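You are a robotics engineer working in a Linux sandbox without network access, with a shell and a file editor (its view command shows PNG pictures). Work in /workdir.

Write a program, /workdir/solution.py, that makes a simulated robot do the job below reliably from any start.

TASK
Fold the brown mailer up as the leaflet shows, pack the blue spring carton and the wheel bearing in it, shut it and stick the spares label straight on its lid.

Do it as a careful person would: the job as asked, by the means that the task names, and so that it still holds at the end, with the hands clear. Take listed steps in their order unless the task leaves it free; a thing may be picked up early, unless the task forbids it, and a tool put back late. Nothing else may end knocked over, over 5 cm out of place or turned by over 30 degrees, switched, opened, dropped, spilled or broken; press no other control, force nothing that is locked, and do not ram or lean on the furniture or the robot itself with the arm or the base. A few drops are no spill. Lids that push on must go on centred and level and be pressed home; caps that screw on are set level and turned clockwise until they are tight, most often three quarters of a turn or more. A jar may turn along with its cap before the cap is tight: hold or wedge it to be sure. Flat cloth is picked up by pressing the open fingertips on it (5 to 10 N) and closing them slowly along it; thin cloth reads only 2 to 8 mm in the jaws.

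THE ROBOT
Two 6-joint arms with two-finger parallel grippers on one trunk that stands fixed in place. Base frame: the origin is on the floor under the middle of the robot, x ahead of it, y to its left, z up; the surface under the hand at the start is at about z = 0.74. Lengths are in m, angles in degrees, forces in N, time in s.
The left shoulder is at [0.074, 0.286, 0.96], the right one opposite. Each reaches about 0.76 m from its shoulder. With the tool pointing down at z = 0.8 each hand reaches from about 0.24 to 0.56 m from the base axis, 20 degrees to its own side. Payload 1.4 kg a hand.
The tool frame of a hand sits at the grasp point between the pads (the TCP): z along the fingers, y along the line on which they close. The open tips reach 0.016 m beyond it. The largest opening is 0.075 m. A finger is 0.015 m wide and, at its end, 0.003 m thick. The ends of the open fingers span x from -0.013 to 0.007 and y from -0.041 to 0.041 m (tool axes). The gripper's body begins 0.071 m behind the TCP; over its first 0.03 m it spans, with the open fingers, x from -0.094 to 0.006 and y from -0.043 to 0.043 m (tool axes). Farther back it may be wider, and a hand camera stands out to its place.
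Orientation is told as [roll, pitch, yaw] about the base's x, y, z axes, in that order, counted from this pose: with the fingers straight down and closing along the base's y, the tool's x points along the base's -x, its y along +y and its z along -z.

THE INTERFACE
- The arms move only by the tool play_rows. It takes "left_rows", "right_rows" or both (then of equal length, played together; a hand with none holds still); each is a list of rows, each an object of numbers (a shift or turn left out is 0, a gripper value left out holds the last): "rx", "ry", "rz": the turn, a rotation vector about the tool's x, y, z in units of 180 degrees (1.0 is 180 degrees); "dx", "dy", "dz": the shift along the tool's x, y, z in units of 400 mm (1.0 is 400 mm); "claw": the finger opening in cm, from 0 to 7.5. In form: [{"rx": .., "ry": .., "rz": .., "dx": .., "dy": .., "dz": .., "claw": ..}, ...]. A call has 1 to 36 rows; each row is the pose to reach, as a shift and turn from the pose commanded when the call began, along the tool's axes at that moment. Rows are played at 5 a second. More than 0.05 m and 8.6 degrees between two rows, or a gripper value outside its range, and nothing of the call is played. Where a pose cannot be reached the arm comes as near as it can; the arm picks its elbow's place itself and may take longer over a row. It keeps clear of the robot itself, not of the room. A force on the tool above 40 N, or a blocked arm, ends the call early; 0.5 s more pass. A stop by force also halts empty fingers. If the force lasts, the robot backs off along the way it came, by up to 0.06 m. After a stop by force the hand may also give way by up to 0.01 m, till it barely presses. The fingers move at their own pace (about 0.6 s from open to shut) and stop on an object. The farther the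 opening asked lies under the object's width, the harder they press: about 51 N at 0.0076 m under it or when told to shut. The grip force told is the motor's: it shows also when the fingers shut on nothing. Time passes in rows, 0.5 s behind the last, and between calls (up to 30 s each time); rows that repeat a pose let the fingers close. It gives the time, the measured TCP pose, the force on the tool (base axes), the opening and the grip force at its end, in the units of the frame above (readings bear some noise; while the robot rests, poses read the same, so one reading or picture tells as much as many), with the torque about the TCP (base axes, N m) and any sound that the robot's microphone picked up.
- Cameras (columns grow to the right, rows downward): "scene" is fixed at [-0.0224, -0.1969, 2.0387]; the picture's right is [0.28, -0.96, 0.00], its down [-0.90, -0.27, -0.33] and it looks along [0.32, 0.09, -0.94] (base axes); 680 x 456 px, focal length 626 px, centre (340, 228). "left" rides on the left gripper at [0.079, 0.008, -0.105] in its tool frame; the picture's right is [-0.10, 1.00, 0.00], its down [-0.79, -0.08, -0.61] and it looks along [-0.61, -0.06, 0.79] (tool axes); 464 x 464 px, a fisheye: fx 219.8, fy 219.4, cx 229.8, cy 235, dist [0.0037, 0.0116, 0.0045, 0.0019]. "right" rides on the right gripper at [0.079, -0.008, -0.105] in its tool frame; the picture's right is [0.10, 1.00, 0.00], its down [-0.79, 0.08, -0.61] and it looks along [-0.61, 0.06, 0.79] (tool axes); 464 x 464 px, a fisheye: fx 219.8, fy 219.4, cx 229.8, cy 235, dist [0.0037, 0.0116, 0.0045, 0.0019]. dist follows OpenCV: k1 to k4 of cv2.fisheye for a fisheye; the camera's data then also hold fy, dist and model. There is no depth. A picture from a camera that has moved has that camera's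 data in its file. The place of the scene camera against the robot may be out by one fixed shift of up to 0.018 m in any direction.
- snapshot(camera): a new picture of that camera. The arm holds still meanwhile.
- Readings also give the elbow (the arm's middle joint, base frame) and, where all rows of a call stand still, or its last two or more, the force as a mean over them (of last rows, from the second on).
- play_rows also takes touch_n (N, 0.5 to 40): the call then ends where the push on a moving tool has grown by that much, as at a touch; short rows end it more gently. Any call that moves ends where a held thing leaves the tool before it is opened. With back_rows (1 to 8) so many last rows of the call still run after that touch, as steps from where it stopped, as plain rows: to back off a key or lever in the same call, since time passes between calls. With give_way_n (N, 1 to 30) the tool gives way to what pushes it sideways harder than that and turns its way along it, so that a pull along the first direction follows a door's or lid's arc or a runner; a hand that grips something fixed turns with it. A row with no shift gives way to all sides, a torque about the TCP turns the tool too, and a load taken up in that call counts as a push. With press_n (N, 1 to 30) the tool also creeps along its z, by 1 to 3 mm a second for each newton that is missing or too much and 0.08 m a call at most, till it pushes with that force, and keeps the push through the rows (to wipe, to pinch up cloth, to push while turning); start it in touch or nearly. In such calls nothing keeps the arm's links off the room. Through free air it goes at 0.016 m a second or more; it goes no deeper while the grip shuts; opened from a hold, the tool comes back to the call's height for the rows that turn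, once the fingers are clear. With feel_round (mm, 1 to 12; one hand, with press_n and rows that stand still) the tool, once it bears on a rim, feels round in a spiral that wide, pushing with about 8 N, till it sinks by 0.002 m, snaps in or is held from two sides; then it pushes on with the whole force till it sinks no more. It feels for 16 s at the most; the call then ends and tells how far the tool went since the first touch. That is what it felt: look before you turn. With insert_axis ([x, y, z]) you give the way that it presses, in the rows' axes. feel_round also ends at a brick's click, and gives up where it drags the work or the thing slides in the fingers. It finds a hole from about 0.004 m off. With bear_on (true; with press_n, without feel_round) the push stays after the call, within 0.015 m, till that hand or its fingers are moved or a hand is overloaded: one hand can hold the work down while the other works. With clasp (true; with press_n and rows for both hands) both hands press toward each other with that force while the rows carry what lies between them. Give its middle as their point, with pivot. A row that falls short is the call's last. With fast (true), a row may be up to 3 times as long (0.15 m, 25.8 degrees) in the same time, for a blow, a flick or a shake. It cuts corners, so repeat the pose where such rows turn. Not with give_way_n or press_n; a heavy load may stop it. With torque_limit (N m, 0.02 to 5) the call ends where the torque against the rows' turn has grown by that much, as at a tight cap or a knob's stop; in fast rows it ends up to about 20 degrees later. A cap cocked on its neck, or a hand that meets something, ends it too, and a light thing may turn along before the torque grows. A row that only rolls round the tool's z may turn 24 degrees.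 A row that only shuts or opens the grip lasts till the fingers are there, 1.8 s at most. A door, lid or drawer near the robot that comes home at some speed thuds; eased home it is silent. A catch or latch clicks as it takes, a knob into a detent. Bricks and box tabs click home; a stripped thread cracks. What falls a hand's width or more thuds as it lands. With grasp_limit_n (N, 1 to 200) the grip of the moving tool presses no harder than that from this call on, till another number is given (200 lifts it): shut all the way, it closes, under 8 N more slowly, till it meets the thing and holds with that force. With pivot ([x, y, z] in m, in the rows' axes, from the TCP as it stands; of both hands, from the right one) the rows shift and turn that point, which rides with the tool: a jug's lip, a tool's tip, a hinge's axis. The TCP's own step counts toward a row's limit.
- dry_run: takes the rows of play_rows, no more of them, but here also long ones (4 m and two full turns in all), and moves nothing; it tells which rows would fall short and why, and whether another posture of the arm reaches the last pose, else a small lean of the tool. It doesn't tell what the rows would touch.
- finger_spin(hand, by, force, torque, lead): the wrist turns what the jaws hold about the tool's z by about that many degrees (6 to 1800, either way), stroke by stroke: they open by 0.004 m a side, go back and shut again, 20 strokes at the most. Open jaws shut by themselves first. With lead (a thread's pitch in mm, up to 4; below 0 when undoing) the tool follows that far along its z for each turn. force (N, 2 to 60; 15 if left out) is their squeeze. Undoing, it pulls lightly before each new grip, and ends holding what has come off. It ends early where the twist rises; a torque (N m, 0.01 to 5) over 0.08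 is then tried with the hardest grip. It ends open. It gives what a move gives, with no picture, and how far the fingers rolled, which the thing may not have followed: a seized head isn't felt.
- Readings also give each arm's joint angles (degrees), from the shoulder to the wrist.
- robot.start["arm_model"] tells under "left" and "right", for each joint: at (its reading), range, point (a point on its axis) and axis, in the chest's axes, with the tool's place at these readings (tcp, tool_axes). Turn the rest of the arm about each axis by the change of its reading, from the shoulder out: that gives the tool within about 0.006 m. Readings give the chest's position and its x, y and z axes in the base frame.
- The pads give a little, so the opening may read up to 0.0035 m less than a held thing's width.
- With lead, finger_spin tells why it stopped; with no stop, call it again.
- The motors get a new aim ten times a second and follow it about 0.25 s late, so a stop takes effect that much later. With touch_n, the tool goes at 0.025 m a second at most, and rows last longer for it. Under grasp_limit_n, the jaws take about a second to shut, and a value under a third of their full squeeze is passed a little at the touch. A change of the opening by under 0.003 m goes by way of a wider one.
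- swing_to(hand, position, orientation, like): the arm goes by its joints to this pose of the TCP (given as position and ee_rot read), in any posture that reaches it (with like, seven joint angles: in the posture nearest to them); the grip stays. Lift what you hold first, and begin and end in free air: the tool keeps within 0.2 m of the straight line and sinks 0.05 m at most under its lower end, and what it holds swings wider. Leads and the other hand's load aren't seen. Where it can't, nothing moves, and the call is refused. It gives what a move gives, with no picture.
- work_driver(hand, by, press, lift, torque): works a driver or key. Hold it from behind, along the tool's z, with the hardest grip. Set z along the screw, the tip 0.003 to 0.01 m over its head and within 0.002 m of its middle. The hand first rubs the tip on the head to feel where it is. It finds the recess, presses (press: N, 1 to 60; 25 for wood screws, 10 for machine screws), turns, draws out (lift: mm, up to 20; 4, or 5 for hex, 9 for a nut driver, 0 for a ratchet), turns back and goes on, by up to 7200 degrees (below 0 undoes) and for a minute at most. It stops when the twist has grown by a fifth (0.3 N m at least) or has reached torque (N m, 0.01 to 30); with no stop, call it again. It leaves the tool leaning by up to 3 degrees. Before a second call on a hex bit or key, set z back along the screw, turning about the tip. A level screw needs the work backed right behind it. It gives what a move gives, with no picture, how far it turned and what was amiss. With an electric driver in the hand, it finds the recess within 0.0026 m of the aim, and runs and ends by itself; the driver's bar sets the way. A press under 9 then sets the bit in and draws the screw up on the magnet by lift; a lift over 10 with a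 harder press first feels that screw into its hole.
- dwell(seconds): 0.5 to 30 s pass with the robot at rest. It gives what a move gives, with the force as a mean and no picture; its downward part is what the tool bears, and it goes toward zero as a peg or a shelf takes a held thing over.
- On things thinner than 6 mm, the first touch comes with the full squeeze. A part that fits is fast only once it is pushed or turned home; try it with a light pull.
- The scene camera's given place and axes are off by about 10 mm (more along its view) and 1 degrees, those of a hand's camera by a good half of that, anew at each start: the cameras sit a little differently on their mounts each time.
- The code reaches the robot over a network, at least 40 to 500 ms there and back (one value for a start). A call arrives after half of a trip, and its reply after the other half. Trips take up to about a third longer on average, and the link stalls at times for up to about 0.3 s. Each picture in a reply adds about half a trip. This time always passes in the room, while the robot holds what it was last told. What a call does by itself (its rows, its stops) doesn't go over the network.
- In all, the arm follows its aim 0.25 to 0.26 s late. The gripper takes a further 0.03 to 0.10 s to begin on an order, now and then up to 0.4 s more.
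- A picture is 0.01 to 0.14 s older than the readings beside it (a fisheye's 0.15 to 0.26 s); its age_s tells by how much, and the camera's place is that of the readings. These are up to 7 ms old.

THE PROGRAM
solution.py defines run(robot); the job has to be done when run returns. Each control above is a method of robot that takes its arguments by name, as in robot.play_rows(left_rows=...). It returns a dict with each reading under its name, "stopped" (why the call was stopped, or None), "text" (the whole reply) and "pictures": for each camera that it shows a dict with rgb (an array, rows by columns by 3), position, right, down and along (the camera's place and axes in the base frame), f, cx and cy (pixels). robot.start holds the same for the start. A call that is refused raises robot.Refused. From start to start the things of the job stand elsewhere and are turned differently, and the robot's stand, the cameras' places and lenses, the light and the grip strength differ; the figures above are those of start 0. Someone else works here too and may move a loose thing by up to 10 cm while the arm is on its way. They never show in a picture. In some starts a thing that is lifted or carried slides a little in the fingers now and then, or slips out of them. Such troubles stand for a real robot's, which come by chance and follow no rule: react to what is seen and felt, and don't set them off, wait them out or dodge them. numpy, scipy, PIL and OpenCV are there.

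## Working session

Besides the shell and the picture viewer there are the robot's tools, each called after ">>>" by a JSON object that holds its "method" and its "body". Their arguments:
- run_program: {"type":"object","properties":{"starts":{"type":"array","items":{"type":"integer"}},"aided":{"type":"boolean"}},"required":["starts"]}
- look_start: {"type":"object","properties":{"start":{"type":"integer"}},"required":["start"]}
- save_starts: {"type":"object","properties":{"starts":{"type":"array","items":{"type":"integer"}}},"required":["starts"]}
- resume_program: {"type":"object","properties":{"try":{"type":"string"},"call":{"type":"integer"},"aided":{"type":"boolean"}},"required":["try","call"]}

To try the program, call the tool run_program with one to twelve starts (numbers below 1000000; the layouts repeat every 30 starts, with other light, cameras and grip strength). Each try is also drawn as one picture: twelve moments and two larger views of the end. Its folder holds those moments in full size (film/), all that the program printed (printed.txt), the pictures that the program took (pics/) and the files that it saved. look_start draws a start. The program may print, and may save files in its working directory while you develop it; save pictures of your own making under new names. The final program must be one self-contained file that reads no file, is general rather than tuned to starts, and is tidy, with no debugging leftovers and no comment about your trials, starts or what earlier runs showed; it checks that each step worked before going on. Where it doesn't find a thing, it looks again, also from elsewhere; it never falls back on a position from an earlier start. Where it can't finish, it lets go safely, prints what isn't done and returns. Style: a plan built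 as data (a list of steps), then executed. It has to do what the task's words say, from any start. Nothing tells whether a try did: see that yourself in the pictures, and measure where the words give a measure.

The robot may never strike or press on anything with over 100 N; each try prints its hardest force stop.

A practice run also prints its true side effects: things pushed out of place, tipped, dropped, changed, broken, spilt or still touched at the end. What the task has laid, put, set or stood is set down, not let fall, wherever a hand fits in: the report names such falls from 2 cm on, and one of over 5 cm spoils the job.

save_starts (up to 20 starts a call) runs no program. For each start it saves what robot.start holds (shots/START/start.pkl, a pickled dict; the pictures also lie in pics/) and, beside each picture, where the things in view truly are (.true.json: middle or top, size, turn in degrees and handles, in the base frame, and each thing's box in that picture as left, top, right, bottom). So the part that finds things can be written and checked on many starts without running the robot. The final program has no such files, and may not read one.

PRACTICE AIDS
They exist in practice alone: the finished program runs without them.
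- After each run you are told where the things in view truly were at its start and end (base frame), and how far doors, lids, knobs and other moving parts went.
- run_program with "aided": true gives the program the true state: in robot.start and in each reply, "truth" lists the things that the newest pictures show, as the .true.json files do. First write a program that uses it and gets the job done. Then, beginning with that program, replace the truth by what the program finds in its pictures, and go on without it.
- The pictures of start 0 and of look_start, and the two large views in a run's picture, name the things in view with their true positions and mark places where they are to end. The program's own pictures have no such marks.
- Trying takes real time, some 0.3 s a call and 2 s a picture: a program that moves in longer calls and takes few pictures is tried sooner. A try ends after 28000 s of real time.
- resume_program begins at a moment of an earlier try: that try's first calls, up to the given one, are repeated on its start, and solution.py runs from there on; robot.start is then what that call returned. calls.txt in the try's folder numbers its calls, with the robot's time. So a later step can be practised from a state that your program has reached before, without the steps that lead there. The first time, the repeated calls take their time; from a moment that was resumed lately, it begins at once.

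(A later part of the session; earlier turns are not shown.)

```bash
cd /workdir/src; cat moves.py lab.py; cat ../mk.sh ../off.py ../fake.py ../rs.py ../env.py
```

```text
# ------------------------------------------------------------- working the card

class Fail(Exception):
    """A step can't be done."""


Stance = namedtuple("Stance", "side name flip pitch along")
LENGTH = {"front wall": 59.0, "tuck flap": 54.0, "left inner wall": 57.8, "right inner wall": 57.8}
SCOOP_LEAN, SCOOP_GAP, DEEP = 52.0, 30.0, 30.0
LOWEST = 90 - SCOOP_LEAN


def settled(angle):
    """Where a crease comes to rest after it was bent this far."""
    return 0.565 * (angle - 9)


class Site:
    """Spots at a crease that lies on the table: u outward from it and z up, in mm.

    The stance tells which finger is the outer one, how the hand is pitched and where along the crease it works.
    """

    def __init__(self, box, stance):
        k = BLANK.index[stance.name]
        self.box, self.stance = box, stance
        across = stance.flip * BLANK.runs[k]
        self.frame = box @ frame(np.c_[np.cross(across, UP), across, UP], BLANK.pivots[k] * (1, 1, 0))

    def spot(self, u, z, lean=0.0, finger=0, gap=0.0, push=(0, 0), claw=None, folds=None):
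        """The middle of the fingertips, or the outer (1) or inner (-1) one, at u and z."""
        _, _, flip, pitch, along = self.stance
        axes = turn((1, 0, 0), -flip * lean) @ attitude(pitch=pitch)
        point = np.array([0.004, flip * finger * gap / 2000, TIP])
        pose = self.frame @ frame(axes, np.array([along, flip * u, z]) / 1000 - axes @ point)
        return Spot(pose, point, self.frame[:3, :3] @ (0, flip * push[0], push[1]),
                    None if claw is None else claw / 1000, self.box, folds, (self.stance.name,))

    def on(self, angle, radius=DEEP, press=0.0, claw=None, folds=None):
        """The fingers along the flap as it stands at this angle."""
        cos, sin = cos_sin(angle)
        return self.spot(radius * cos, 1.5 + radius * sin, 90 - angle, push=(0, -press), claw=claw,
                         folds={self.stance.name: angle} if folds is None else folds)

    def prising(self, height, roll, gap, press=0.0, claw=None):
        return self.spot(LENGTH[self.stance.name] - 68, 3 + height, -roll, -1, gap, (0, -press), claw)

    def scooping(self, inside, height, push=0.0):
        return self.spot(LENGTH[self.stance.name] - inside, height, SCOOP_LEAN, 1, SCOOP_GAP, (-push, 0), SCOOP_GAP)

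    def pick_up_path(self):
        return [self.prising(0, -3.5, 74, 21, 74), self.prising(0, 17, 60, 20, 60), self.scooping(-14, 4),
                self.scooping(14, 4), self.on(70, 45, 4, 3)]

    def bend_path(self, first, last):
        return [self.on(first, 72, claw=SCOOP_GAP)] + [self.on(a, press=4, claw=3) for a in steps(first, last, 35)]


class Hands(Rig):
    """The moves that the steps of the job are made of."""

    def choose(self, options, judge, enough=0.025, least=0.002):
        """The first option with room enough, else the one with the most; None if none has any."""
        best, self.chosen = None, (least, "none")
        for option in options:
            room = judge(option, self.chosen[0])
            if room[0] > self.chosen[0]:
                best, self.chosen = option, room
            if room[0] >= enough:
                break
        return best

    def site(self, stance):
        return Site(self.world.box(), stance)

    def stances(self, name, pitches, alongs=(0,), sides=SIDES):
        return [Stance(s, name, f, p, a) for p, a, s, f in product(pitches, alongs, sides, (1, -1))]

    def go(self, side, spot, rest=2):
        if not self.travel(side, spot, rest):
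            raise Fail(f"the {side} hand can't get to its place")

    def park(self, side):
        if apart(self.tool(side), parking(side))[0] > 0.05:
            self.go(side, Spot(parking(side)), 0)

    def dwell(self, seconds):
        self.reply = self.robot.dwell(seconds=seconds)

    def shifted(self, side, up=0.0, back=0.0, claw=None):
        """The hand's present pose, raised and drawn back along its fingers (mm)."""
        tool = self.tool(side)
        return Spot(frame(None, (up * UP - back * tool[:3, 2]) / 1000) @ tool, claw=None if claw is None else claw / 1000)

    def holds_card(self, side):
        return 0.001 < self.gap(side) < 0.005

    def prise(self, stance, roll):
        """Pinch a flat flap's edge against a finger pressed on its crease, and tilt it up a little."""
        side = stance.side
        self.go(side, self.site(stance).prising(14, -3.5, 74, claw=74))
        self.look(side)
        site = self.site(stance)
        if self.move(side, [site.prising(0, -3.5, 74), site.prising(0, -3.5, 74, 21)], 0.006, 2.5):
            self.move(side, [site.prising(0, -3.5, 70, 21, 0)], rest=4, grasp_limit_n=16)
            for angle in (8, roll):
                if self.gap(side) > 0.04:
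                    self.move(side, [site.prising(0, angle, self.gap(side) * 1000, 22.5 - 0.19 * angle)], 0.012, 5, 0)
        self.move(side, [self.shifted(side, 3, 0, 74), self.shifted(side, 3, 12), self.shifted(side, 10, 30)], 0.015, 4)

    def scoop(self, stance):
        """Slide the lower finger under a prised flap's edge, shut, and turn the flap up."""
        side = stance.side
        self.go(side, self.site(stance).scooping(-14, 14))
        self.look(side)
        self.move(side, [self.site(stance).scooping(-8, 4.5)], 0.004, 2.5)
        self.look(side)
        site, radius = self.site(stance), LENGTH[stance.name] - 11
        self.move(side, [site.scooping(8, 4, 1), site.scooping(14, 4.5, 1)], 0.004, 2.5)
        self.move(side, [site.spot(radius * 0.83, radius * 0.6, SCOOP_LEAN, claw=0)], rest=4, grasp_limit_n=200)
        if self.holds_card(side):
            self.move(side, [site.on(a, radius, 4) for a in steps(LOWEST, 72, 10)], 0.015)
        self.move(side, [site.on(42, radius, 1), site.on(42, radius, claw=36), site.on(42, 75)], 0.015)

    def grasp(self, stance):
        """Take a raised flap deep between the fingers."""
        side = stance.side
        angle = max(LOWEST, self.world.fold(stance.name))
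        self.go(side, self.site(stance).on(angle, 74, claw=SCOOP_GAP, folds={}))
        self.look(side)
        site, angle = self.site(stance), max(LOWEST, self.world.fold(stance.name))
        self.move(side, [site.on(angle, 70, folds={}), site.on(angle, folds={})], 0.012)
        self.move(side, [site.on(angle, claw=0)], rest=4, grasp_limit_n=200)
        return site, angle

    def bend(self, site, first, last, press=4.0):
        return self.move(site.stance.side, [site.on(a, press=press) for a in steps(first, last, 10)], 0.015, rest=2)

    def release(self, site, angle):
        self.move(site.stance.side, [site.on(angle, DEEP + 2, claw=36), site.on(angle, 76)], 0.012)

    def take(self, name, grip):
        """Lift a loose thing with the left hand; grip is the hand's pose in the thing's frame."""
        thing, width = self.things.pop(name), ITEMS[name][1]
        self.go("left", Spot(frame(None, 0.05 * UP) @ thing.pose @ grip, claw=0.074))
        self.move("left", [Spot(thing.pose @ grip)], 0.008, rest=2)
        self.move("left", [Spot(thing.pose @ grip, claw=0)], rest=5, grasp_limit_n=25)
        self.move("left", [self.shifted("left", 60)], 0.02)
        return abs(self.gap("left") - width) < 0.006

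    def put(self, name, grip, pose, height=0.05):
        self.go("left", Spot(frame(None, height * UP) @ pose @ grip))
        self.move("left", [Spot(pose @ grip, force=(0, 0, -2))], 0.006, rest=2)
        self.move("left", [Spot(pose @ grip, claw=ITEMS[name][1] + 0.01)], rest=2)
        self.move("left", [self.shifted("left", 1000 * height)], 0.015)
        self.things[name] = Block(name, pose, ITEMS[name])


ITEMS = {"carton": (0.085, 0.045, 0.019), "bearing": (0.047, 0.047, 0.017)}


def grip_on(name, yaw, pitch):
    axes = attitude(yaw, pitch)
    return frame(axes, (0.0035 - ITEMS[name][2] / 2) * UP - axes @ (0.004, 0, TIP) + axes[:, 0] * (1, 1, 0) * 0.004)


class Job(Hands):
    def pick_up(self, name, sides=SIDES):
        along = (35, -35) if name == "front wall" else (0,)
        stance = self.choose(self.stances(name, (-15, -25, -5), along, sides),
                             lambda s, least: self.margin(s.side, self.site(s).pick_up_path(), None, least))
        if stance is None:
            raise Fail(f"no hand can get at the {name}")
        self.park(other(stance.side))
        for attempt in range(6):
            if self.world.fold(name) > 20:
                return stance
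            if self.world.fold(name) < 7.5:
                self.prise(stance, 17 + 2 * attempt)
            else:
                self.scoop(stance)
            self.look(stance.side)
        raise Fail(f"the {name} stays flat")

    def drag(self, stance, poses):
        site, angle = self.grasp(stance)
        spots = [Site(frame(None, 0.003 * UP) @ p, stance).on(80) for p in (site.box, *poses)]
        self.move(stance.side, spots + [Site(poses[-1], stance).on(max(angle, 45))], 0.015, 5)
        self.world.put_box(*poses[-1][:2, 3], heading(poses[-1]), 0.008, 3)
        self.release(Site(poses[-1], stance), max(angle, 45))

    def raise_front(self):
        name = "front wall"
        stance = self.choose(self.stances(name, (-25, -15, -32), (0, 30, -30)),
                             lambda s, least: self.margin(s.side, self.site(s).bend_path(LOWEST, 148), None, least), 0.018)
        self.park(other(stance.side))
        site, angle = self.grasp(stance)
        self.bend(site, angle, 148)
        self.dwell(30)
        self.bend(site, 148, 88, 1)
        self.release(site, 88)


import os, pickle, re, sys
START = int(re.search(r'start(\d+)', os.getcwd()).group(1)) if re.search(r'start(\d+)', os.getcwd()) else 0
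V = START // 30
L, R = SIDES
TOE = (0.005, 0, TIP)
def cs(a): return np.cos(np.radians(a)), np.sin(np.radians(a))
class Spy:
    def __init__(s, robot, lab): s.r, s.lab, s.start, s.Refused = robot, lab, robot.start, robot.Refused
    def __getattr__(s, name):
        def call(**kw):
            s.lab.save(); r = getattr(s.r, name)(**kw); s.lab.n += 1
            if name != 'dry_run': s.lab.log(name, r)
            if 'truth' in r: s.lab.truth = {t['name']: t for t in r['truth']}
            return r
        return call
class Lab(Job):
    def __init__(s, robot, resume=None):
        s.n = 0; s.truth = {}; s.held = set(); s.feed = True; s.strict = True
        if resume:
            run, n = resume; d = '/workdir/runs/%s/' % run; f = open(d + 'states.pkl', 'rb'); s.first = pickle.load(open(d + 'log.pkl', 'rb'))
            while True:
                d = pickle.load(f)
                if d['n'] == n: break
            s.world = World(s.first); s.world.__dict__.update({k: d[k] for k in ('x', 'cov', 'last_seen')})
            s.aim, s.n, s.reply = d['aim'], d['n'], d['reply']; s.things = {k: Block(k, *v) for k, v in d['things'].items()}
            s.truth = {t['name']: t for t in s.reply.get('truth', [])}
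        else:
            super().__init__(robot); s.first = robot.start
            s.truth = {t['name']: t for t in robot.start.get('truth', [])}
            for k in SIDES: s.world.see_fingertips(Shot(robot.start['pictures'][k], k, s.world))
            s.take_truth(True)
        s.robot = Spy(robot, s); s.log('start', s.first)
    def save(s):
        w = s.world
        with open('states.pkl', 'ab') as f: pickle.dump(dict(x=w.x, cov=w.cov, last_seen=w.last_seen, aim=s.aim, n=s.n, reply={k: v for k, v in s.reply.items() if k != 'pictures'}, things={k: (b.pose, b.size) for k, b in s.things.items()}), f)
    def log(s, what, r):
        d = dict(r); d.update(what=what, n=s.n)
        with open('log.pkl', 'ab') as f: pickle.dump(d, f)
    def note(s, *a):
        with open('notes.txt', 'a') as f: print(' '.join(' '.join(map(str, (s.n, *a))).split()).replace('[ ', '['), file=f)
    def ang(s, name):
        t = s.truth.get('brown mailer ' + name)
        return t['now'] if t else s.world.fold(name)
    def true_box(s):
        m = s.truth.get('brown mailer')
        if not m: return None
        A, B = [0j], [complex(*m['centre'][:2])]
        for n, p in (('front wall', (0, -56.5)), ('back wall', (0, 56.5)), ('left outer wall', (-93.3, 0)), ('right outer wall', (93.3, 0))):
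            t = s.truth.get('brown mailer ' + n)
            if t: A.append(complex(*p) / 1000); B.append(complex(*t['pivot'][:2]))
        A, B = np.array(A), np.array(B); z = ((B - B.mean()) * np.conj(A - A.mean())).sum() + 0.008 * np.exp(1j * np.radians(m['yaw'])); z /= abs(z); o = B.mean() - z * A.mean()
        return o.real, o.imag, np.degrees(np.angle(z))
    def take_truth(s, force=False):
        w = s.world; b = s.true_box()
        for n in BLANK.names[1:]:
            if 'brown mailer ' + n in s.truth: w.put_fold(n, s.ang(n), 0.3)
        if b and (force or np.hypot(*(w.x[PART['box']][:2] - b[:2])) > 0.002 or abs(wrap(w.x[PART['box']][5] - b[2])) > 1): w.put_box(*b, 0.001, 0.4)
        for k, n in (('carton', 'blue spring carton'), ('bearing', 'wheel bearing')):
            if n in s.truth and k not in s.held: t = s.truth[n]; s.things[k] = Block(k, frame(turn(UP, t['yaw']), t['centre']), t['size'])
        if 'label feeder' in s.truth: t = s.truth['label feeder']; s.things['feeder'] = Block('feeder', frame(turn(UP, t['yaw']), t['centre']), t['size'])
        if 'spares label' in s.truth and 'feeder' not in s.things:
            t = s.truth['spares label']; Rm = turn(UP, t['yaw']); s.things['feeder'] = Block('feeder', frame(Rm, np.array(t['centre']) + Rm @ (0, 0.038, -0.0375)), (0.12, 0.118, 0.075))
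    def play(s, paths, rest=1, tag=None, **kw):
        ok = super().play(paths, rest, **kw)
        f = sys._getframe(1)
        while f.f_code.co_name in ('move', 'slow', 'both'): f = f.f_back
        if f.f_code.co_name != 'travel': tag = tag or f.f_code.co_name[:7]
        for k in s.reply:
            if 'reach' in k or 'stopped ' in k: s.note('!!', k[:10], s.reply[k][:70])
        if s.feed: s.take_truth()
        if tag or not ok: s.state(tag, list(paths))
        if not ok and s.strict > 1: raise Fail('short')
        return ok
    def move(s, side, spots, *a, **kw):
        m = s.margin(side, spots, s.balls(other(side)))
        if m[0] < 0.001: s.note('TIGHT', side[0], '%.0f' % (m[0] * 1000), m[1], sys._getframe(1).f_code.co_name)
        if m[0] < -0.004 and 'joint' in m[1] and s.strict: raise Fail('reach')
        return super().move(side, spots, *a, **kw)
    def choose(s, options, *a, **kw):
        o = super().choose(options, *a, **kw); s.note('chose', sys._getframe(1).f_code.co_name, o and (tuple(o) if not hasattr(o, 'shape') else o), '%.0f %s' % (s.chosen[0] * 1000, s.chosen[1])); return o
    def dwell(s, t): super().dwell(t); s.take_truth(); s.state('dwell')
    def state(s, tag, sides=()):
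        r, o, b = s.reply, [], inverse(s.world.box())
        for side in sides:
            o.append(side[0].upper() + str((carry(b @ s.tool(side), TOE) * 1000).round(0).astype(int)) + 'g%.0f/%.0f' % (r[side + '_finger_gap'] * 1000, r[side + '_gripper_force'])
                     + 'F' + str((b[:3, :3] @ r.get(side + '_mean force', r[side + '_contact_force'])).round(0).astype(int)))
        seen = s.__dict__.setdefault('told', {})
        for n in BLANK.names[1:]:
            a = s.ang(n)
            if abs(a - seen.get(n, 0)) > 1.4: o.append('%s=%.0f' % (''.join(w[0] for w in n.split()), a)); seen[n] = a
        t = s.true_box()
        if t and (np.abs(np.subtract(t, seen.get('box', (0, 0, 0))) * (1000, 1000, 1.5)) > 2).any(): o.append('box %.0f %.0f %.0f' % (t[0] * 1000, t[1] * 1000, t[2])); seen['box'] = t
        if s.truth.get('brown mailer', {}).get('tilt', 0) > 1: o.append('tilt%d' % s.truth['brown mailer']['tilt'])
        for k in r:
            if 'sound' in k or 'heard' in k: o.append(str(r[k])[:60])
        s.note(tag, *o)
    def look(s, side):
        sh = s.shoot(side); w = s.world
        if s.feed: s.take_truth()
        before = w.x.copy(); x, cov, e, ok = follow_edges(w, sh)
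        if ok.sum() > 25: w.absorb(x, cov)
        if side in SIDES:
            d = [(inverse(w.box(v)) @ w.true_tool(side, sh.joints, v, True))[:3, 3] for v in (before, x)]
            s.note('look', side[0], ok.sum(), len(ok), ((d[1] - d[0]) * 1000).round(0).astype(int))
        return sh
    def slow(s, side, spots, step=0.005, swing=2.5, **kw): return s.move(side, spots, step, swing, **kw)
    def both(s, a, b, step=0.03, swing=7, **kw): return s.play({L: s.path(L, a, step, swing), R: s.path(R, b, step, swing)}, **kw)
    def up(s, side, dz, claw=None, back=0):
        T = s.tool(side); return Spot(frame(None, (dz * UP - back * T[:3, 2]) / 1000) @ T, claw=None if claw is None else claw / 1000)
def force_of(x, side, point=TOE):
    ch = x.world.chains[side]; q = x.joints(side); T, J = ch.jacobian(q); tau = np.radians(x.aim[side] - q) * STIFFNESS
    A = J[:3].T + np.cross(J[3:].T, T[:3, :3] @ point); W = 1 / np.array([.4, .6, .5, .08, .06, .06])
    return (x.world.box()[:3, :3].T @ np.linalg.lstsq(A * W[:, None], tau * W, rcond=None)[0]).round(1)
def run(robot):
    x = Lab(robot, RESUME(START) if 'RESUME' in globals() else None)
    try: job(x)
    except Fail as e: x.note('FAIL', e)
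    x.look('scene'); x.save()
MODS="core tips mailer world sight clear rig moves lab"
cd /workdir; for m in $MODS "$@"; do cat src/$m.py; done > solution.py; python -m py_compile solution.py
from env import *
import time
st=pickle.load(open('/workdir/shots/5/start.pkl','rb'))
class Off(Job):
    def __init__(s):
        s.world=World(st); s.reply=dict(st); s.things={}; s.aim={k:s.joints(k) for k in SIDES}
        s.far={k:s.balls(k,s.world.chains[k].solve(parking(k))) for k in SIDES}
    def set(s,**f):
        for n in BLANK.names[1:]:
            k=''.join(w[0] for w in n.split())
            if k in f: s.world.put_fold(n,f[k],1)
    def at(s,side,spot,gap=0): return s.balls(side,s.world.readings_for(side,spot.pose),gap if spot.claw is None else spot.claw)
x=Off()
def show(m): return '%3.0f %s'%(m[0]*1000,''.join(w[0] for w in m[1].split()).ljust(3))
"""Offline dry run of solution.py: ideal arm, static truth, no pictures.  python fake.py START [run ck]"""
import sys,os,pickle,glob,json,numpy as np
st=int(sys.argv[1]); d='/workdir/v/fake_start%d'%st; os.makedirs(d,exist_ok=True)
for f in glob.glob(d+'/*'): os.remove(f)
os.chdir(d); G={}; exec(compile(open('/workdir/solution.py').read(),'solution','exec'),G); globals().update(G)
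start=pickle.load(open('/workdir/shots/%d/start.pkl'%(st%30),'rb')); T={}
for a in glob.glob('/workdir/shots/%d/**/*.true.json'%(st%30),recursive=True):
    j=json.load(open(a)); j=j if isinstance(j,list) else j.get('things',j)
    for t in j: T[t['name']]=t
start['truth']=list(T.values())
class Robot:
    Refused=Exception
    def __init__(s): s.start=start; s.r=None; s.t=0
    def play_rows(s,**kw):
        x=LAB[0]; r=dict(x.reply); r.pop('truth',None); r['stopped']=None
        for side in SIDES:
            rows=kw.get(side+'_rows')
            if not rows: continue
            a=rows[-1]; P=x.world.chains[side].forward(x.aim[side])@nudge(np.array([a['dx']*.4,a['dy']*.4,a['dz']*.4,a['rx']*np.pi,a['ry']*np.pi,a['rz']*np.pi]))
            P=x.world.chains[side].forward(LAST.get(side,x.world.chains[side].solve(P)))
            r[side+'_position']=P[:3,3]; r[side+'_ee_rot']=Rotation.from_matrix(P[:3,:3]@DOWN).as_euler('xyz',degrees=True)
            c=[b['claw'] for b in rows if 'claw' in b]
            if c: r[side+'_finger_gap']=c[-1]/100 if c[-1]>0 or 'grasp_limit_n' not in kw or kw['grasp_limit_n']>20 else 0.065
            if c and c[-1]==0 and 'grasp_limit_n' not in kw and .06<x.gap(side)<.07: r[side+'_finger_gap']=x.gap(side)
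        s.t+=.2*len(kw.get('left_rows') or kw['right_rows'])+.8
        return r
    def dwell(s,seconds): return LAB[0].reply
    def dry_run(s,**kw): return {'text':''}
LAB=[]; LAST={}
o=Lab.__init__
def init(s,*a): o(s,*a); LAB.append(s); s.truth={}
Lab.__init__=init; Lab.look=lambda s,k:None; Lab.shoot=lambda s,k:None; Lab.log=lambda *a:None; Lab.state=lambda s,tag,*a:s.note(tag,*[k[0] for k in (a[0] if a else ())]) if '-v' in sys.argv else None
c=Rig.command
def command(s,side,spot,q=None):
    if q is None: LAST[side]=s.world.readings_for(side,spot.pose)
    return c(s,side,spot,q)
def post(cls,name,f):
    o=getattr(cls,name)
    def g(s,*a,**k): r=o(s,*a,**k); f(s,*a); return r
    setattr(cls,name,g)
post(Hands,'prise',lambda s,st,r:s.world.put_fold(st.name,9,1))
post(Hands,'scoop',lambda s,st:s.world.put_fold(st.name,30,1))
mv=Rig.move
def move(s,side,spots,*a,**k):
    r=mv(s,side,spots,*a,**k)
    for n,v in spots[-1].folds.items(): s.world.put_fold(n,v,1)
    return r
Rig.move=move; Hands.holds_card=lambda s,k:True
Lab.set_fake=lambda s:None
Rig.command=command; G['FAKE']=True
rb=Robot(); G['run'](rb); print(open('notes.txt').read() if os.path.exists('notes.txt') else '', 'sim s ~',round(rb.t),'calls',LAB[0].n)
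"""Restore the rig at a call of a run: x=at(run,n)"""
from env import *
exec(compile(open('/workdir/src/lab.py').read().split('def run(')[0],'lab','exec'))
def at(run,n):
    x=Lab.__new__(Lab); os.chdir('/workdir/v')
    Lab.log=lambda *a:None
    class Rb: start=None; Refused=Exception
    x.__init__(Rb(),(run,n)); os.chdir('/workdir'); return x
def near(x,side,k=4):
    c,r=x.balls(side); d=BLANK.distances(x.world.panels(),c)-r; b=inverse(x.world.box())
    for i in np.argsort(d.min(1))[:k]:
        j=d[i].argmin(); loc=HAND_CENTRES[j]*1000 if j<len(HAND_CENTRES) else 'arm%d'%j
        print('  ',BLANK.names[i],'%.0f'%(d[i,j]*1000),'ball',loc,'at',(carry(b,c[j])*1000).round())
import os,sys,pickle,re,numpy as np
np.set_printoptions(suppress=True,linewidth=200,precision=4)
for n in open('/workdir/mk.sh').read().split():
    pass
MODS=re.search(r'MODS="([^"]*)"',open('/workdir/mk.sh').read()).group(1).split()
for m in MODS: exec(compile(open('/workdir/src/%s.py'%m).read(),m,'exec'))
from lg import load
def world_at(log,n):
    r=[r for r in log if r['n']<=n]
    w=World(log[0]); w.x=r[-1]['x'].copy(); w.last_seen=r[-1]['last_seen']
    c=[a['cov'] for a in r if a.get('cov') is not None]
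    if c: w.cov=c[-1].astype(float)
    return w
```

```bash
cd /workdir/src; for f in x11 x13 x15 y1; do echo "#### $f"; cat $f.py; done; cat ../t_c.py
```

```text
#### x11
FAKE=False
def away(x,name,xy):
    t=x.things[name]; opts=[(y,p,y2) for p in (-15,-28) for y in ((0,180) if name=='carton' else range(0,360,45)) for y2 in (20,60)]
    def goal(o): return frame(turn(UP,o[2]-o[0]),(*xy,t.pose[2,3]))
    del x.things[name]
    o=x.choose(opts,lambda o,l:x.margin(L,[Spot(P@grip_on(name,*o[:2]),claw=.074) for P in (t.pose,goal(o))],None,l)); x.things[name]=t
    x.held.add(name); g=grip_on(name,*o[:2]); x.note(x.take(name,g)); x.put(name,g,goal(o)); x.held.clear()
def arc(box,st,th,lag,push=(0,0)):
    S=Site(box,st._replace(name='back wall')); psi=th+lag; c,s=cs(th); a,b=cs(psi)
    return S.spot(168.5*c+30*a,1.5+168.5*s+30*b,90-psi,push=push,folds={'back wall':th,'tuck flap':lag})
def back(x):
    lag=lambda th:float(np.interp(th,(0,40,100,148),(38,20,5,0)))
    box=x.world.box()
    st=x.choose(x.stances('tuck flap',(-30,-38,-22,-44),(0,-30,30),[L]),lambda s,l:x.margin(L,[arc(box,s,t,lag(t)) for t in (0,30,60,90,120,148)],None,l),.018)
    site,ang=x.grasp(st); box=site.box; x.bend(site,ang,38,1)
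    def hold(o,z,f=0):
        S=Site(box,Stance(R,'back wall',1,o[0],0)); sp=S.spot(-60,z,-o[1],push=(0,-f),claw=0); c=carry(sp.pose,sp.point)
        sp.pose=about(UP,c,o[2])@sp.pose; return sp
    mate=x.balls(L,x.world.readings_for(L,arc(box,st,100,5).pose),0)
    o=x.choose(product((0,-8),(25,29),(0,15,-15)),lambda o,l:x.margin(R,[hold(o,3,9)],mate,l),.018)
    x.go(R,hold(o,70)); x.look(R); x.move(R,[hold(o,14)],.015); x.look(R); x.slow(R,[hold(o,3),hold(o,3,9)],tag='hold')
    pull=lambda t,f=1.5,n=1.5:(f*cs(t)[0]-n*cs(t)[1],f*cs(t)[1]+n*cs(t)[0])
    for a,b in ((0,30),(30,60),(60,85),(85,102)):
        x.move(L,[arc(box,st,t,lag(t),pull(t)) for t in steps(a,b,6)],.015,tag='arc%d'%b)
    x.move(L,[arc(box,st,102,lag(102),(-1.5,-4))],.01,tag='press')
    x.move(R,[hold(o,3),x.shifted(R,5,40),x.shifted(R,-5,115)],.02,rest=0); x.park(R)
    for a,b,p in ((102,118,(-1.5,-4)),(118,134,(-.5,-3)),(134,148,(0,-2))):
        x.move(L,[arc(box,st,t,lag(t),p) for t in steps(a,b,6)],.015,tag='arc%d'%b)
    x.look('scene'); x.dwell(30)
    x.move(L,[arc(box,st,t,np.interp(t,(88,148),(20,0)),(0,-1.5)) for t in steps(148,88,6)],.02,tag='back')
    x.move(L,[x.shifted(L,0,0,36),x.shifted(L,0,45)],.012,tag='free')
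def job(x):
    x.park(R)
    away(x,'bearing',(.30,.60)); away(x,'carton',(.31,.50))
    st=x.pick_up('tuck flap')
    b=x.world.box(); A=placed(.40,.14,-20); P=[blend(b,A,s) for s in (.25,.5,.75,1)]
    x.drag(x.choose(x.stances('tuck flap',(-25,-15,-35,-42),(0,),[L]),lambda s,l:x.margin(L,[Site(p,s).on(*a) for p in (b,*P) for a in ((38,76),(80,30))],None,l)),P)
    if FAKE: x.world.put_box(.40,.14,-20)
    x.pick_up('front wall'); x.raise_front()
    back(x); x.park(L)
#### x13
FAKE=False
RESUME=lambda s:('019_start5',114)
SKIN=np.array([(x, f*(3+0.25*s), 16-s) for s in range(0,76,2) for f in (-1,0,1) for x in np.linspace(6,-2-0.77*s,5)])/1000
SIGN={L:-1,R:1}
def leaning(side,toward,lean,camera):
    """Hand axes in the mailer's frame; bearings count from straight out to that side toward the lid."""
    toward,camera=(toward,camera) if side==R else (180-toward,180-camera)
    c,s=cos_sin(toward); return turn((-s,c,0),lean)@attitude(camera+180)
def pushing(w,box,folds,name,flat,axes,off=0,push=0):
    k=BLANK.index[name]; P=w.supposing(box,folds)[k]; A=box[:3,:3]@axes
    pose=frame(A,carry(P,(*np.array(flat)/1000,0))-A@(0.002,0,TIP))
    loc=carry(inverse(P)@pose,SKIN); d=loc[BLANK.panel_at(loc)==k,2].max()+off/1000
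    return Spot(frame(None,-d*P[:3,2])@pose,force=push*P[:3,2],claw=0,box=box,folds=folds,touch=(name,))
def ear_spot(x,box,side,end,ang,off=0,push=0):
    name=f'{side} {end} ear'
    axes=leaning(side,-max(ang,0)/2,np.interp(ang,(60,150),(52,44)),-95) if end=='back' else leaning(side,-35,28,-80)
    return pushing(x.world,box,{name:ang},name,((np.interp(ang,(40,110),(127,134)) if end=='back' else 127)*SIGN[side],np.interp(ang,(40,110),(86,70)) if end=='back' else -85),axes,off,push)
def holder(side): return Stance(side,'front wall',SIGN[side],-35,-55)
def hold(box,side,press=0,lift=0): return Site(frame(None,lift/1000*UP)@box,holder(side)).on(88,press=press)
def ear(x,box,side,end):
    top=152 if end=='back' else 166
    name=f'{side} {end} ear'; a0=x.world.fold(name)
    sp=ear_spot(x,box,side,end,a0,16); far=Spot(frame(None,-.03*sp.pose[:3,2])@sp.pose,claw=0)
    x.go(side,far); x.look(side); box=x.world.box()
    x.move(side,[ear_spot(x,box,side,end,a0,16),ear_spot(x,box,side,end,a0,2)],.012,tag='at')
    for a,b in ((a0,60),(60,120),(120,top)):
        x.move(side,[ear_spot(x,box,side,end,t,0,1.3) for t in steps(a,b,12)],.012,5,rest=2,tag='e%d'%b)
    x.move(side,[ear_spot(x,box,side,end,t) for t in steps(top,78,14)],.02,tag='back')
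    x.move(side,[ear_spot(x,box,side,end,78,8),x.shifted(side,30,25)],.02,tag='off')
def wall_site(box,side,lift=0): return Site(frame(None,lift/1000*UP)@box,Stance(side,f'{side} outer wall',-SIGN[side],-27,0))
def wspot(box,side,u,z,lean,finger,gap,folds,push=(0,0),lift=0,claw=None):
    names=[f'{side} {n}' for n in ('outer wall','wall top','inner wall')]
    sp=wall_site(box,side,lift).spot(u,z,lean,finger,gap,push,gap if claw is None else claw,dict(zip(names,folds))); sp.touch=names+[f'{side} front ear',f'{side} back ear']; return sp
def side_wall(x,side):
    H=other(side); box=x.world.box()
    x.park(side)
    def tilted(t,f):
        sp=Site(box@about((0,SIGN[side],0),(SIGN[side]*.0933,0,.0015),t),holder(H)).on(88,folds={f'{side} outer wall':t}); sp.force=-f*UP; sp.touch=('front wall',); return sp
    x.move(H,[tilted(t,1.5) for t in steps(0,30,10)],.02,rest=2,tag='t30')
    x.move(H,[tilted(t,1.5) for t in steps(30,60,10)],.02,rest=2,tag='t60'); x.look('scene')
    x.move(H,[tilted(t,1) for t in steps(60,0,10)]+[hold(box,H,10)],.02,rest=2,tag='t0'); x.look('scene'); box=x.world.box()
    a0=max(15,x.world.fold(f'{side} outer wall'))
    def up(a,r=106,f=1.2):
        c,s=cs(a); return wspot(box,side,r*c+4*s,r*s-4*c,np.interp(a,(40,88),(35,50)),0,0,(max(a0,a+5),0,0),(-f*s,f*c))
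    x.go(side,up(a0,152,0)); x.look(side)
    x.move(side,[up(a0-10,140,0),up(a0-10,115,0),up(a0+10)],.012,rest=2,tag='under')
    x.move(side,[up(a) for a in steps(a0+10,70,12)],.012,rest=2,tag='up70')
    x.move(side,[up(88,108)],.012,rest=2,tag='up88')
    x.move(side,[wspot(box,side,2,108,50,-1,g,(90,0,0),(-2,0)) for g in (12,24,36,48,60,74)],.012,rest=2,tag='open'); x.look('scene')
    x.move(side,[wspot(box,side,-22,105,50,-1,74,(90,15,15),(-3,-1.5)),wspot(box,side,2.5,33,50,1,74,(90,28,28),(-2,-2.5))],.01,rest=2,tag='tops')
    for le,g,z,t,p in ((35,66,30,40,(-1,-3)),(20,57,28,52,(-1,-3)),(10,50,26,62,(-1,-2)),(0,44,24,72,(0,-2))):
        x.move(side,[wspot(box,side,2.5,z,le,1,g,(90,t,t),p)],.01,4,rest=2,tag='roll%d'%le)
    x.look('scene')
    x.move(side,[wspot(box,side,2,22,0,1,g,(90,90,90)) for g in (36,28,20,14)],.01,rest=2,tag='close',grasp_limit_n=35)
    x.move(side,[wspot(box,side,2,22,0,1,9,(90,90,90),claw=0)],rest=5,tag='squeeze')
    x.move(side,[wspot(box,side,-3,22,0,0,34,(90,90,90))],rest=3,tag='let')
    x.move(side,[wspot(box,side,-3,85,0,0,34,(90,90,90))],.015,rest=2,tag='out',grasp_limit_n=200); x.look('scene')
def take_hold(x,side):
    st=holder(side); site,a=x.grasp(st); return site.box
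def job(x):
    x.strict=1
    x.things['leaflet']=Block('leaflet',frame(None,(.76,.1,.84)),(.1,.32,.2))
    if FAKE: x.set_fake()
    b=take_hold(x,L); S=Site(b,holder(L)); x.bend(S,78,63,1); x.bend(S,63,108); x.bend(S,108,85,1); x.move(L,[S.on(85,claw=36)],rest=4,tag='test'); x.move(L,[S.on(88,claw=0)],rest=4)
    A=placed(.44,.13,-90)
    x.move(L,[hold(blend(b,A,s),L,0,3) for s in (0,.25,.5,.75,1)]+[hold(A,L,0,0),hold(A,L,10)],.015,5,tag='turn')
    x.world.put_box(.44,.13,-90,.008,3); x.look('scene')
    for end in ('back','front'): ear(x,x.world.box(),R,end)
    x.look('scene')
    side_wall(x,R)
#### x15
FAKE=False
RESUME=lambda s:('022_start5',154)
SKIN=np.array([(x, f*(3+0.25*s), 16-s) for s in range(0,76,2) for f in (-1,0,1) for x in np.linspace(6,-2-0.77*s,5)])/1000
SIGN={L:-1,R:1}
def leaning(side,toward,lean,camera):
    """Hand axes in the mailer's frame; bearings count from straight out to that side toward the lid."""
    toward,camera=(toward,camera) if side==R else (180-toward,180-camera)
    c,s=cos_sin(toward); return turn((-s,c,0),lean)@attitude(camera+180)
def pushing(w,box,folds,name,flat,axes,off=0,push=0):
    k=BLANK.index[name]; P=w.supposing(box,folds)[k]; A=box[:3,:3]@axes
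    pose=frame(A,carry(P,(*np.array(flat)/1000,0))-A@(0.002,0,TIP))
    loc=carry(inverse(P)@pose,SKIN); d=loc[BLANK.panel_at(loc)==k,2].max()+off/1000
    return Spot(frame(None,-d*P[:3,2])@pose,force=push*P[:3,2],claw=0,box=box,folds=folds,touch=(name,))
def ear_spot(x,box,side,end,ang,off=0,push=0):
    name=f'{side} {end} ear'
    axes=leaning(side,-max(ang,0)/2,np.interp(ang,(60,150),(52,44)),-95) if end=='back' else leaning(side,-35,28,-80)
    return pushing(x.world,box,{name:ang},name,((np.interp(ang,(40,110),(127,134)) if end=='back' else 127)*SIGN[side],np.interp(ang,(40,110),(86,70)) if end=='back' else -85),axes,off,push)
def holder(side): return Stance(side,'front wall',SIGN[side],-35,-55)
def hold(box,side,press=0,lift=0): return Site(frame(None,lift/1000*UP)@box,holder(side)).on(88,press=press)
def ear(x,box,side,end):
    top=152 if end=='back' else 166
    name=f'{side} {end} ear'; a0=x.world.fold(name)
    sp=ear_spot(x,box,side,end,a0,16); far=Spot(frame(None,-.03*sp.pose[:3,2])@sp.pose,claw=0)
    x.go(side,far); x.look(side); box=x.world.box()
    x.move(side,[ear_spot(x,box,side,end,a0,16),ear_spot(x,box,side,end,a0,2)],.012,tag='at')
    for a,b in ((a0,60),(60,120),(120,top)):
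        x.move(side,[ear_spot(x,box,side,end,t,0,1.3) for t in steps(a,b,12)],.012,5,rest=2,tag='e%d'%b)
    x.move(side,[ear_spot(x,box,side,end,t) for t in steps(top,78,14)],.02,tag='back')
    x.move(side,[ear_spot(x,box,side,end,78,8),x.shifted(side,30,25)],.02,tag='off')
def wall_site(box,side,lift=0): return Site(frame(None,lift/1000*UP)@box,Stance(side,f'{side} outer wall',-SIGN[side],-27,0))
def wspot(box,side,u,z,lean,finger,gap,folds,push=(0,0),lift=0,claw=None):
    names=[f'{side} {n}' for n in ('outer wall','wall top','inner wall')]
    sp=wall_site(box,side,lift).spot(u,z,lean,finger,gap,push,gap if claw is None else claw,dict(zip(names,folds))); sp.touch=names+[f'{side} front ear',f'{side} back ear']; return sp
def side_wall(x,side):
    H=other(side); box=x.world.box()
    x.move(side,[wspot(box,side,9,96,45,0,0,(88,0,0),(-1.2,0))],.012,rest=2,tag='up88')
    x.move(side,[wspot(box,side,3,94,45,-1,g,(90,0,0),(-1.5,0)) for g in (12,24,36,48,60)],.012,rest=2,tag='open'); x.look('scene')
    x.move(side,[wspot(box,side,-12,94,45,-1,60,(90,10,10),(-3,-1))],.01,rest=2,tag='tops1')
    x.move(side,[wspot(box,side,-26,88,45,-1,60,(90,20,20),(-3,-2))],.01,rest=2,tag='tops2')
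    x.move(side,[wspot(box,side,2.5,35,45,1,60,(90,35,35),(-2,-3))],.01,rest=2,tag='tops3'); x.look('scene')
    for le,g,z,t,p in ((30,52,32,48,(-1,-3)),(15,46,28,62,(-1,-3)),(0,40,24,72,(0,-3))):
        x.move(side,[wspot(box,side,2.5,z,le,1,g,(90,t,t),p)],.01,4,rest=2,tag='roll%d'%le)
    x.look('scene')
    x.move(side,[wspot(box,side,2,22,0,1,g,(90,90,90),(0,-1)) for g in (34,28,22)],.01,rest=2,tag='close',grasp_limit_n=35)
    x.move(side,[wspot(box,side,2,22,0,1,9,(90,90,90),claw=0)],rest=5,tag='squeeze'); x.look('scene')
    x.move(side,[wspot(box,side,-3,22,0,0,34,(90,90,90))],rest=3,tag='let')
    x.move(side,[wspot(box,side,-3,85,0,0,34,(90,90,90))],.015,rest=2,tag='out',grasp_limit_n=200); x.park(side); x.look('scene'); x.state('end')
def take_hold(x,side):
    st=holder(side); site,a=x.grasp(st); return site.box
def job(x):
    x.strict=1; x.take_truth(); side_wall(x,R)
#### y1
SKIN=np.array([(x, f*(3+0.25*s), 16-s) for s in range(0,76,2) for f in (-1,0,1) for x in np.linspace(6,-2-0.77*s,5)])/1000
SIGN={'left':-1,'right':1}
def leaning(side,toward,lean,camera):
    toward,camera=(toward,camera) if side=='right' else (180-toward,180-camera)
    c,s=cos_sin(toward); return turn((-s,c,0),lean)@attitude(camera+180)
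def pushing(w,box,folds,name,flat,axes,off=0,push=0):
    k=BLANK.index[name]; P=w.supposing(box,folds)[k]; A=box[:3,:3]@axes
    pose=frame(A,carry(P,(*np.array(flat)/1000,0))-A@(0.002,0,TIP))
    loc=carry(inverse(P)@pose,SKIN); over=BLANK.panel_at(loc)==k; d=loc[over,2].max()+off/1000
    sp=Spot(frame(None,-d*P[:3,2])@pose,force=push*P[:3,2],claw=0,box=box,folds=folds,touch=(name,)); sp.info=(d*1000,*loc[over][loc[over,2].argmax(),:2]*1000); return sp
def lid_grip(w,box,side,wall,lean=40,back=0,claw=None,force=(0,0,0),folds={},at=(52,197)):
    folds={'back wall':wall,'lid':0,**folds}; P=w.supposing(box,folds)[BLANK.index['lid']]; s=SIGN[side]; c,n=cos_sin(lean)
    z=np.array([-s*n,-c,0]); xx=np.array([s*c,-n,0]); A=np.c_[xx,np.cross(z,xx),z]
    pose=P@frame(A,np.array([s*at[0],at[1],1.5])/1000-A@(0.002,0,TIP+back/1000))
    return Spot(pose,force=box[:3,:3]@force,claw=None if claw is None else claw/1000,box=box,folds=folds,touch=('lid','tuck flap',f'{side} lid wing'))
def tipped(box,side,t): return box@about((0,SIGN[side],0),(SIGN[side]*.0933,0,.0015),t)
def wall_site(box,side,pitch): return Site(box,Stance(side,f'{side} outer wall',-SIGN[side],pitch,0))
def wspot(box,side,u,z,lean,finger,gap,folds,push=(0,0),claw=None,pitch=-32):
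    names=[f'{side} {n}' for n in ('outer wall','wall top','inner wall')]
    sp=wall_site(box,side,pitch).spot(u,z,lean,finger,gap,push,gap if claw is None else claw,dict(zip(names,folds))); sp.touch=names+[f'{side} front ear',f'{side} back ear']; return sp
def end_grip(w,box,side,wall,lean=50,back=0,claw=None,force=(0,0,0),folds={},at=(77,92)):
    folds={'back wall':wall,**folds}; P=w.supposing(box,folds)[BLANK.index['back wall']]; s=SIGN[side]; c,n=cos_sin(lean)
    z=np.array([-s*n,-c,0]); xx=-np.array([s*c,-n,0]); A=np.c_[xx,np.cross(z,xx),z]
    pose=P@frame(A,np.array([s*at[0],at[1],1.5])/1000-A@(0.002,0,TIP+back/1000))
    return Spot(pose,force=box[:3,:3]@force,claw=None if claw is None else claw/1000,box=box,folds=folds,touch=('back wall','lid',f'{side} back ear',f'{side} lid wing'))
def ear_spot(w,box,side,end,ang,off=0,push=0,wall=None):
    name=f'{side} {end} ear'; folds={name:ang} if wall is None else {name:ang,f'{end} wall':wall}
    axes=leaning(side,-max(ang,0)/2,52,-95) if end=='back' else leaning(side,-35,28,-80)
    return pushing(w,box,folds,name,(127*SIGN[side],86 if end=='back' else -85),axes,off,push)
def holder(side,pitch=-35): return Stance(side,'front wall',SIGN[side],pitch,-55)
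def hold(box,side,press=0,lift=0,pitch=-35): return Site(frame(None,lift/1000*UP)@box,holder(side,pitch)).on(87,press=press)
def tilted(box,side,t,f=1.5,pitch=-35):
    sp=Site(tipped(box,side,t),holder(other(side),pitch)).on(87,folds={f'{side} outer wall':t}); sp.force=-f*UP; return sp
def up_spot(box,side,a,a0=28,r=100,f=1.2):
    c,s=cos_sin(a); return wspot(box,side,r*c+4*s,r*s-4*c,np.interp(a,(40,88),(35,45)),0,0,(max(a0,a+5),0,0),(-f*s,f*c))
def roll_path(box,R): return [up_spot(box,R,18,r=145),up_spot(box,R,45),wspot(box,R,3,94,45,-1,60,(90,0,0)),wspot(box,R,2.5,35,45,1,60,(90,35,35)),wspot(box,R,2.5,28,15,1,46,(90,62,62)),wspot(box,R,2.5,22,0,1,40,(90,72,72))]
from off import *
exec(open('src/y1.py').read())
L,R=SIDES; w=x.world
x.reply['right_finger_gap']=x.reply['left_finger_gap']=0
for W,H in ((L,R),(R,L)):
 print(W)
 for xc in (.36,.44):
  for yc in (.05,.15,.25):
   for yaw in (-60,-75,-90,-105,-120):
    box=placed(xc,yc,yaw); x.world.put_box(xc,yc,yaw); x.set(fw=87,bw=86,tf=15,rfe=0,rbe=0,lfe=0,lbe=0); k=W[0]
    lid=lambda wall,**kw:lid_grip(w,box,H,wall,60,at=(58,190),**kw)
    h=x.margin(H,[lid(88,claw=3,force=(0,0,-8)),lid(78,back=55,claw=36)]) if W==L else (1,'x')
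    m1=x.at(H,lid(86,claw=3)) if W==L else x.at(H,hold(box,H)); m2=x.at(H,hold(box,H))
    fh=x.margin(H,[hold(box,H,10)])
    eb=x.margin(W,[ear_spot(w,box,W,'back',a,12*(a==0),wall=86) for a in (0,30,60,90,130,165)],m1); x.set(**{k+'be':90})
    ef=x.margin(W,[ear_spot(w,box,W,'front',a,12*(a==0)) for a in (0,30,60,90,130,165)],m2); x.set(**{k+'fe':90})
    t=x.margin(H,[tilted(box,W,a) for a in (30,58)])
    ro=x.margin(W,roll_path(box,W),m1)
    if min(h,fh,eb,ef,ro)[0]>.002 or t[0]>.01 and ro[0]>.01: print(xc,yc,yaw,'lid',show(h),'front',show(fh),'earB',show(eb),'earF',show(ef),'tilt',show(t),'roll',show(ro))
```

View /workdir/start0/pics/000_scene.png

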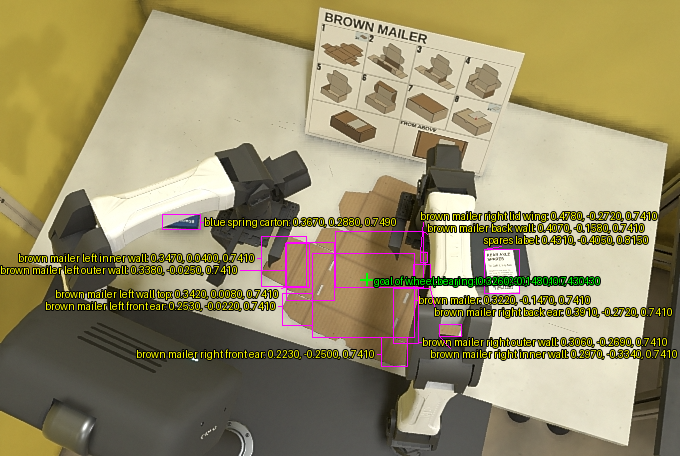

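```bash
cd /workdir; ls runs/023_start5 runs/023_start5/pics runs/019_start5 | head -60; cat runs/023_start5/notes.txt; sed -n '1,200p' runs/019_start5/notes.txt | tail -60; nproc; free -g
```

```text
runs/019_start5:
calls.txt
film
film.png
log.pkl
notes.txt
printed.txt
solution.py
states.pkl

runs/023_start5:
calls.txt
film
film.png
log.pkl
notes.txt
pics
printed.txt
solution.py
states.pkl

runs/023_start5/pics:
199_scene.json
199_scene.png
203_scene.json
203_scene.png
207_scene.json
207_scene.png
210_scene.json
210_scene.png
214_scene.json
214_scene.png
215_scene.json
215_scene.png
155 up88 R[100 1 102]g0/39F[3 0 1] fw=90 bw=71 tf=21 lfe=-8 rfe=89 rbe=88 row=85 rwt=5 riw=4 box 429 142 -113
156 open R[107 2 89]g60/1F[0 0 1] rbe=90 row=90 rwt=8 riw=7
158 tops1 R[96 1 85]g60/0F[4 0 2] rwt=15 riw=13
159 tops2 R[84 0 77]g61/0F[3 0 3] rbe=93 rwt=31
160 tops3 R[75 1 61]g61/1F[4 0 4] rbe=98 rwt=54
162 roll30 R[74 1 50]g52/1F[5 0 4] rwt=56 riw=41
163 roll15 R[73 1 39]g48/2F[4 0 3] rbe=90 row=88 rwt=43 riw=80
164 !! stopped in the held thing left the tool; the commanded pose is now the measured o
164 roll0 R[73 3 38]g43/1F[7 -1 6] rwt=32 riw=100
166 close R[78 1 38]g33/27F[1 0 7] rwt=27 riw=110 box 431 145 -112
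167 squeeze R[79 2 38]g32/28F[2 0 6]
169 let R[79 4 37]g34/9F[0 0 5] rwt=30 riw=107
170 out R[94 2 77]g34/0F[1 0 -1] rbe=81 row=69 riw=72 box 426 142 -113
172 end rfe=87 riw=64
51 prise L[29 -91 0]g74/0F[-1 2 22]
52 prise L[28 -86 -1]g63/14F[-1 1 22] box 395 132 -21
53 prise L[27 -82 5]g62/14F[-1 -2 22] fw=12
54 prise L[27 -83 10]g56/4F[2 -2 15] fw=21
55 prise L[15 -78 44]g74/0F[1 0 0] fw=4
56 look l 106 135 [-1 -3 0]
58 look l 108 129 [0 1 -1]
59 prise L[30 -87 -1]g73/0F[-2 3 21]
60 prise L[29 -87 -1]g66/13F[0 0 21]
61 prise L[29 -84 5]g63/13F[0 -1 20] fw=16
62 prise L[29 -83 11]g58/12F[-1 -2 22] fw=27
63 prise L[17 -79 46]g73/0F[2 0 0] fw=6
64 look l 108 134 [0 -1 0]
66 look l 109 129 [0 1 0]
67 prise L[30 -87 -1]g73/0F[0 2 21]
68 prise L[29 -87 -1]g66/12F[1 0 20]
69 prise L[27 -85 4]g61/13F[2 -2 22] fw=17
70 prise L[30 -84 12]g54/15F[2 -4 14] fw=30
71 prise L[17 -76 48]g74/0F[1 0 -1] fw=8
72 look l 106 134 [0 0 0]
74 look l 113 144 [-1 1 -1]
75 scoop L[33 -116 17]g30/0F[0 0 1]
76 look l 112 140 [0 0 -1]
77 scoop L[33 -96 16]g30/0F[1 -1 0] box 397 140 -21
78 scoop L[33 -102 31]g2/50F[-1 1 0] fw=28 bw=2 box 399 145 -21 tilt2
79 scoop L[32 -79 47]g2/50F[-2 0 5] fw=64 bw=0
80 scoop L[37 -121 56]g36/0F[-1 0 0] fw=31 box 399 143 -21
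81 look l 115 136 [0 0 0]
81 chose raise_front ('left', 'front wall', -1, -25, 0) 25 back wall
83 look l 113 146 [0 -1 0]
84 grasp L[-2 -79 18]g30/0F[1 -1 0]
85 grasp L[-3 -78 19]g2/50F[0 -1 0] fw=37
86 bend L[-4 -32 24]g3/50F[-3 -1 9] fw=142 bw=3 lfe=-9 rfe=-9 box 405 143 -20 tilt3
87 dwell fw=145 bw=0 lfe=-20 rfe=-20
88 bend L[-3 -58 31]g2/50F[-2 1 1] fw=88 lfe=-8 rfe=-8 box 400 144 -21
89 release L[-2 -60 74]g36/0F[-1 1 -2]
89 chose back ('left', 'tuck flap', 1, -38, 0) 22 bearing
91 look l 104 131 [1 -1 2]
92 grasp L[-4 247 17]g30/0F[1 2 0]
93 grasp L[-3 246 18]g2/50F[1 2 0]
94 bend L[-5 247 18]g2/50F[-1 -3 1] box 402 147 -21
94 chose back (0, 29, 0) 19 front wall
96 look r 150 239 [15 -14 -11]
97 back R[-1 -5 17]g0/39F[0 -1 0]
98 look r 142 232 [1 1 1]
99 hold R[-2 -10 -1]g0/38F[-1 -1 8] fw=81
100 arc30 L[-1 219 105]g2/50F[0 2 -3] bw=22 l=9 tf=24
101 arc60 L[-1 148 174]g2/50F[1 1 -2] bw=53 tf=14
102 arc85 L[-1 69 198]g2/50F[-1 3 -4] bw=80 l=7 tf=7
103 arc102 L[-3 13 193]g2/50F[0 3 -2] bw=97 tf=4
104 press L[-3 13 190]g2/50F[2 1 3]
104 TIGHT r -6 other arm back
105 !! right hand row 8 (row 8: the arm would meet the other arm; short by 0.009 m and 0
105 back R[-5 -33 43]g0/39F[0 2 -1] fw=78
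107 arc118 L[-3 -40 170]g2/50F[-2 1 1] bw=116 l=6 tf=-1 box 399 142 -21
108 arc134 L[-1 -80 140]g2/50F[-1 1 1] bw=132
109 arc148 L[-3 -104 111]g2/50F[-2 1 3] bw=137 l=13 tf=0 lbe=-3 box 402 140 -21
111 dwell bw=138 l=11 lbe=-6
112 back L[-2 60 195]g2/50F[-1 -1 2] bw=85 l=2 tf=21 lbe=-1 box 398 138 -20
113 free L[-30 50 227]g36/0F[0 1 -1] bw=81
2
               total        used        free      shared  buff/cache   available
Mem:               3           0           3           0           0           3
Swap:              0           0           0
```

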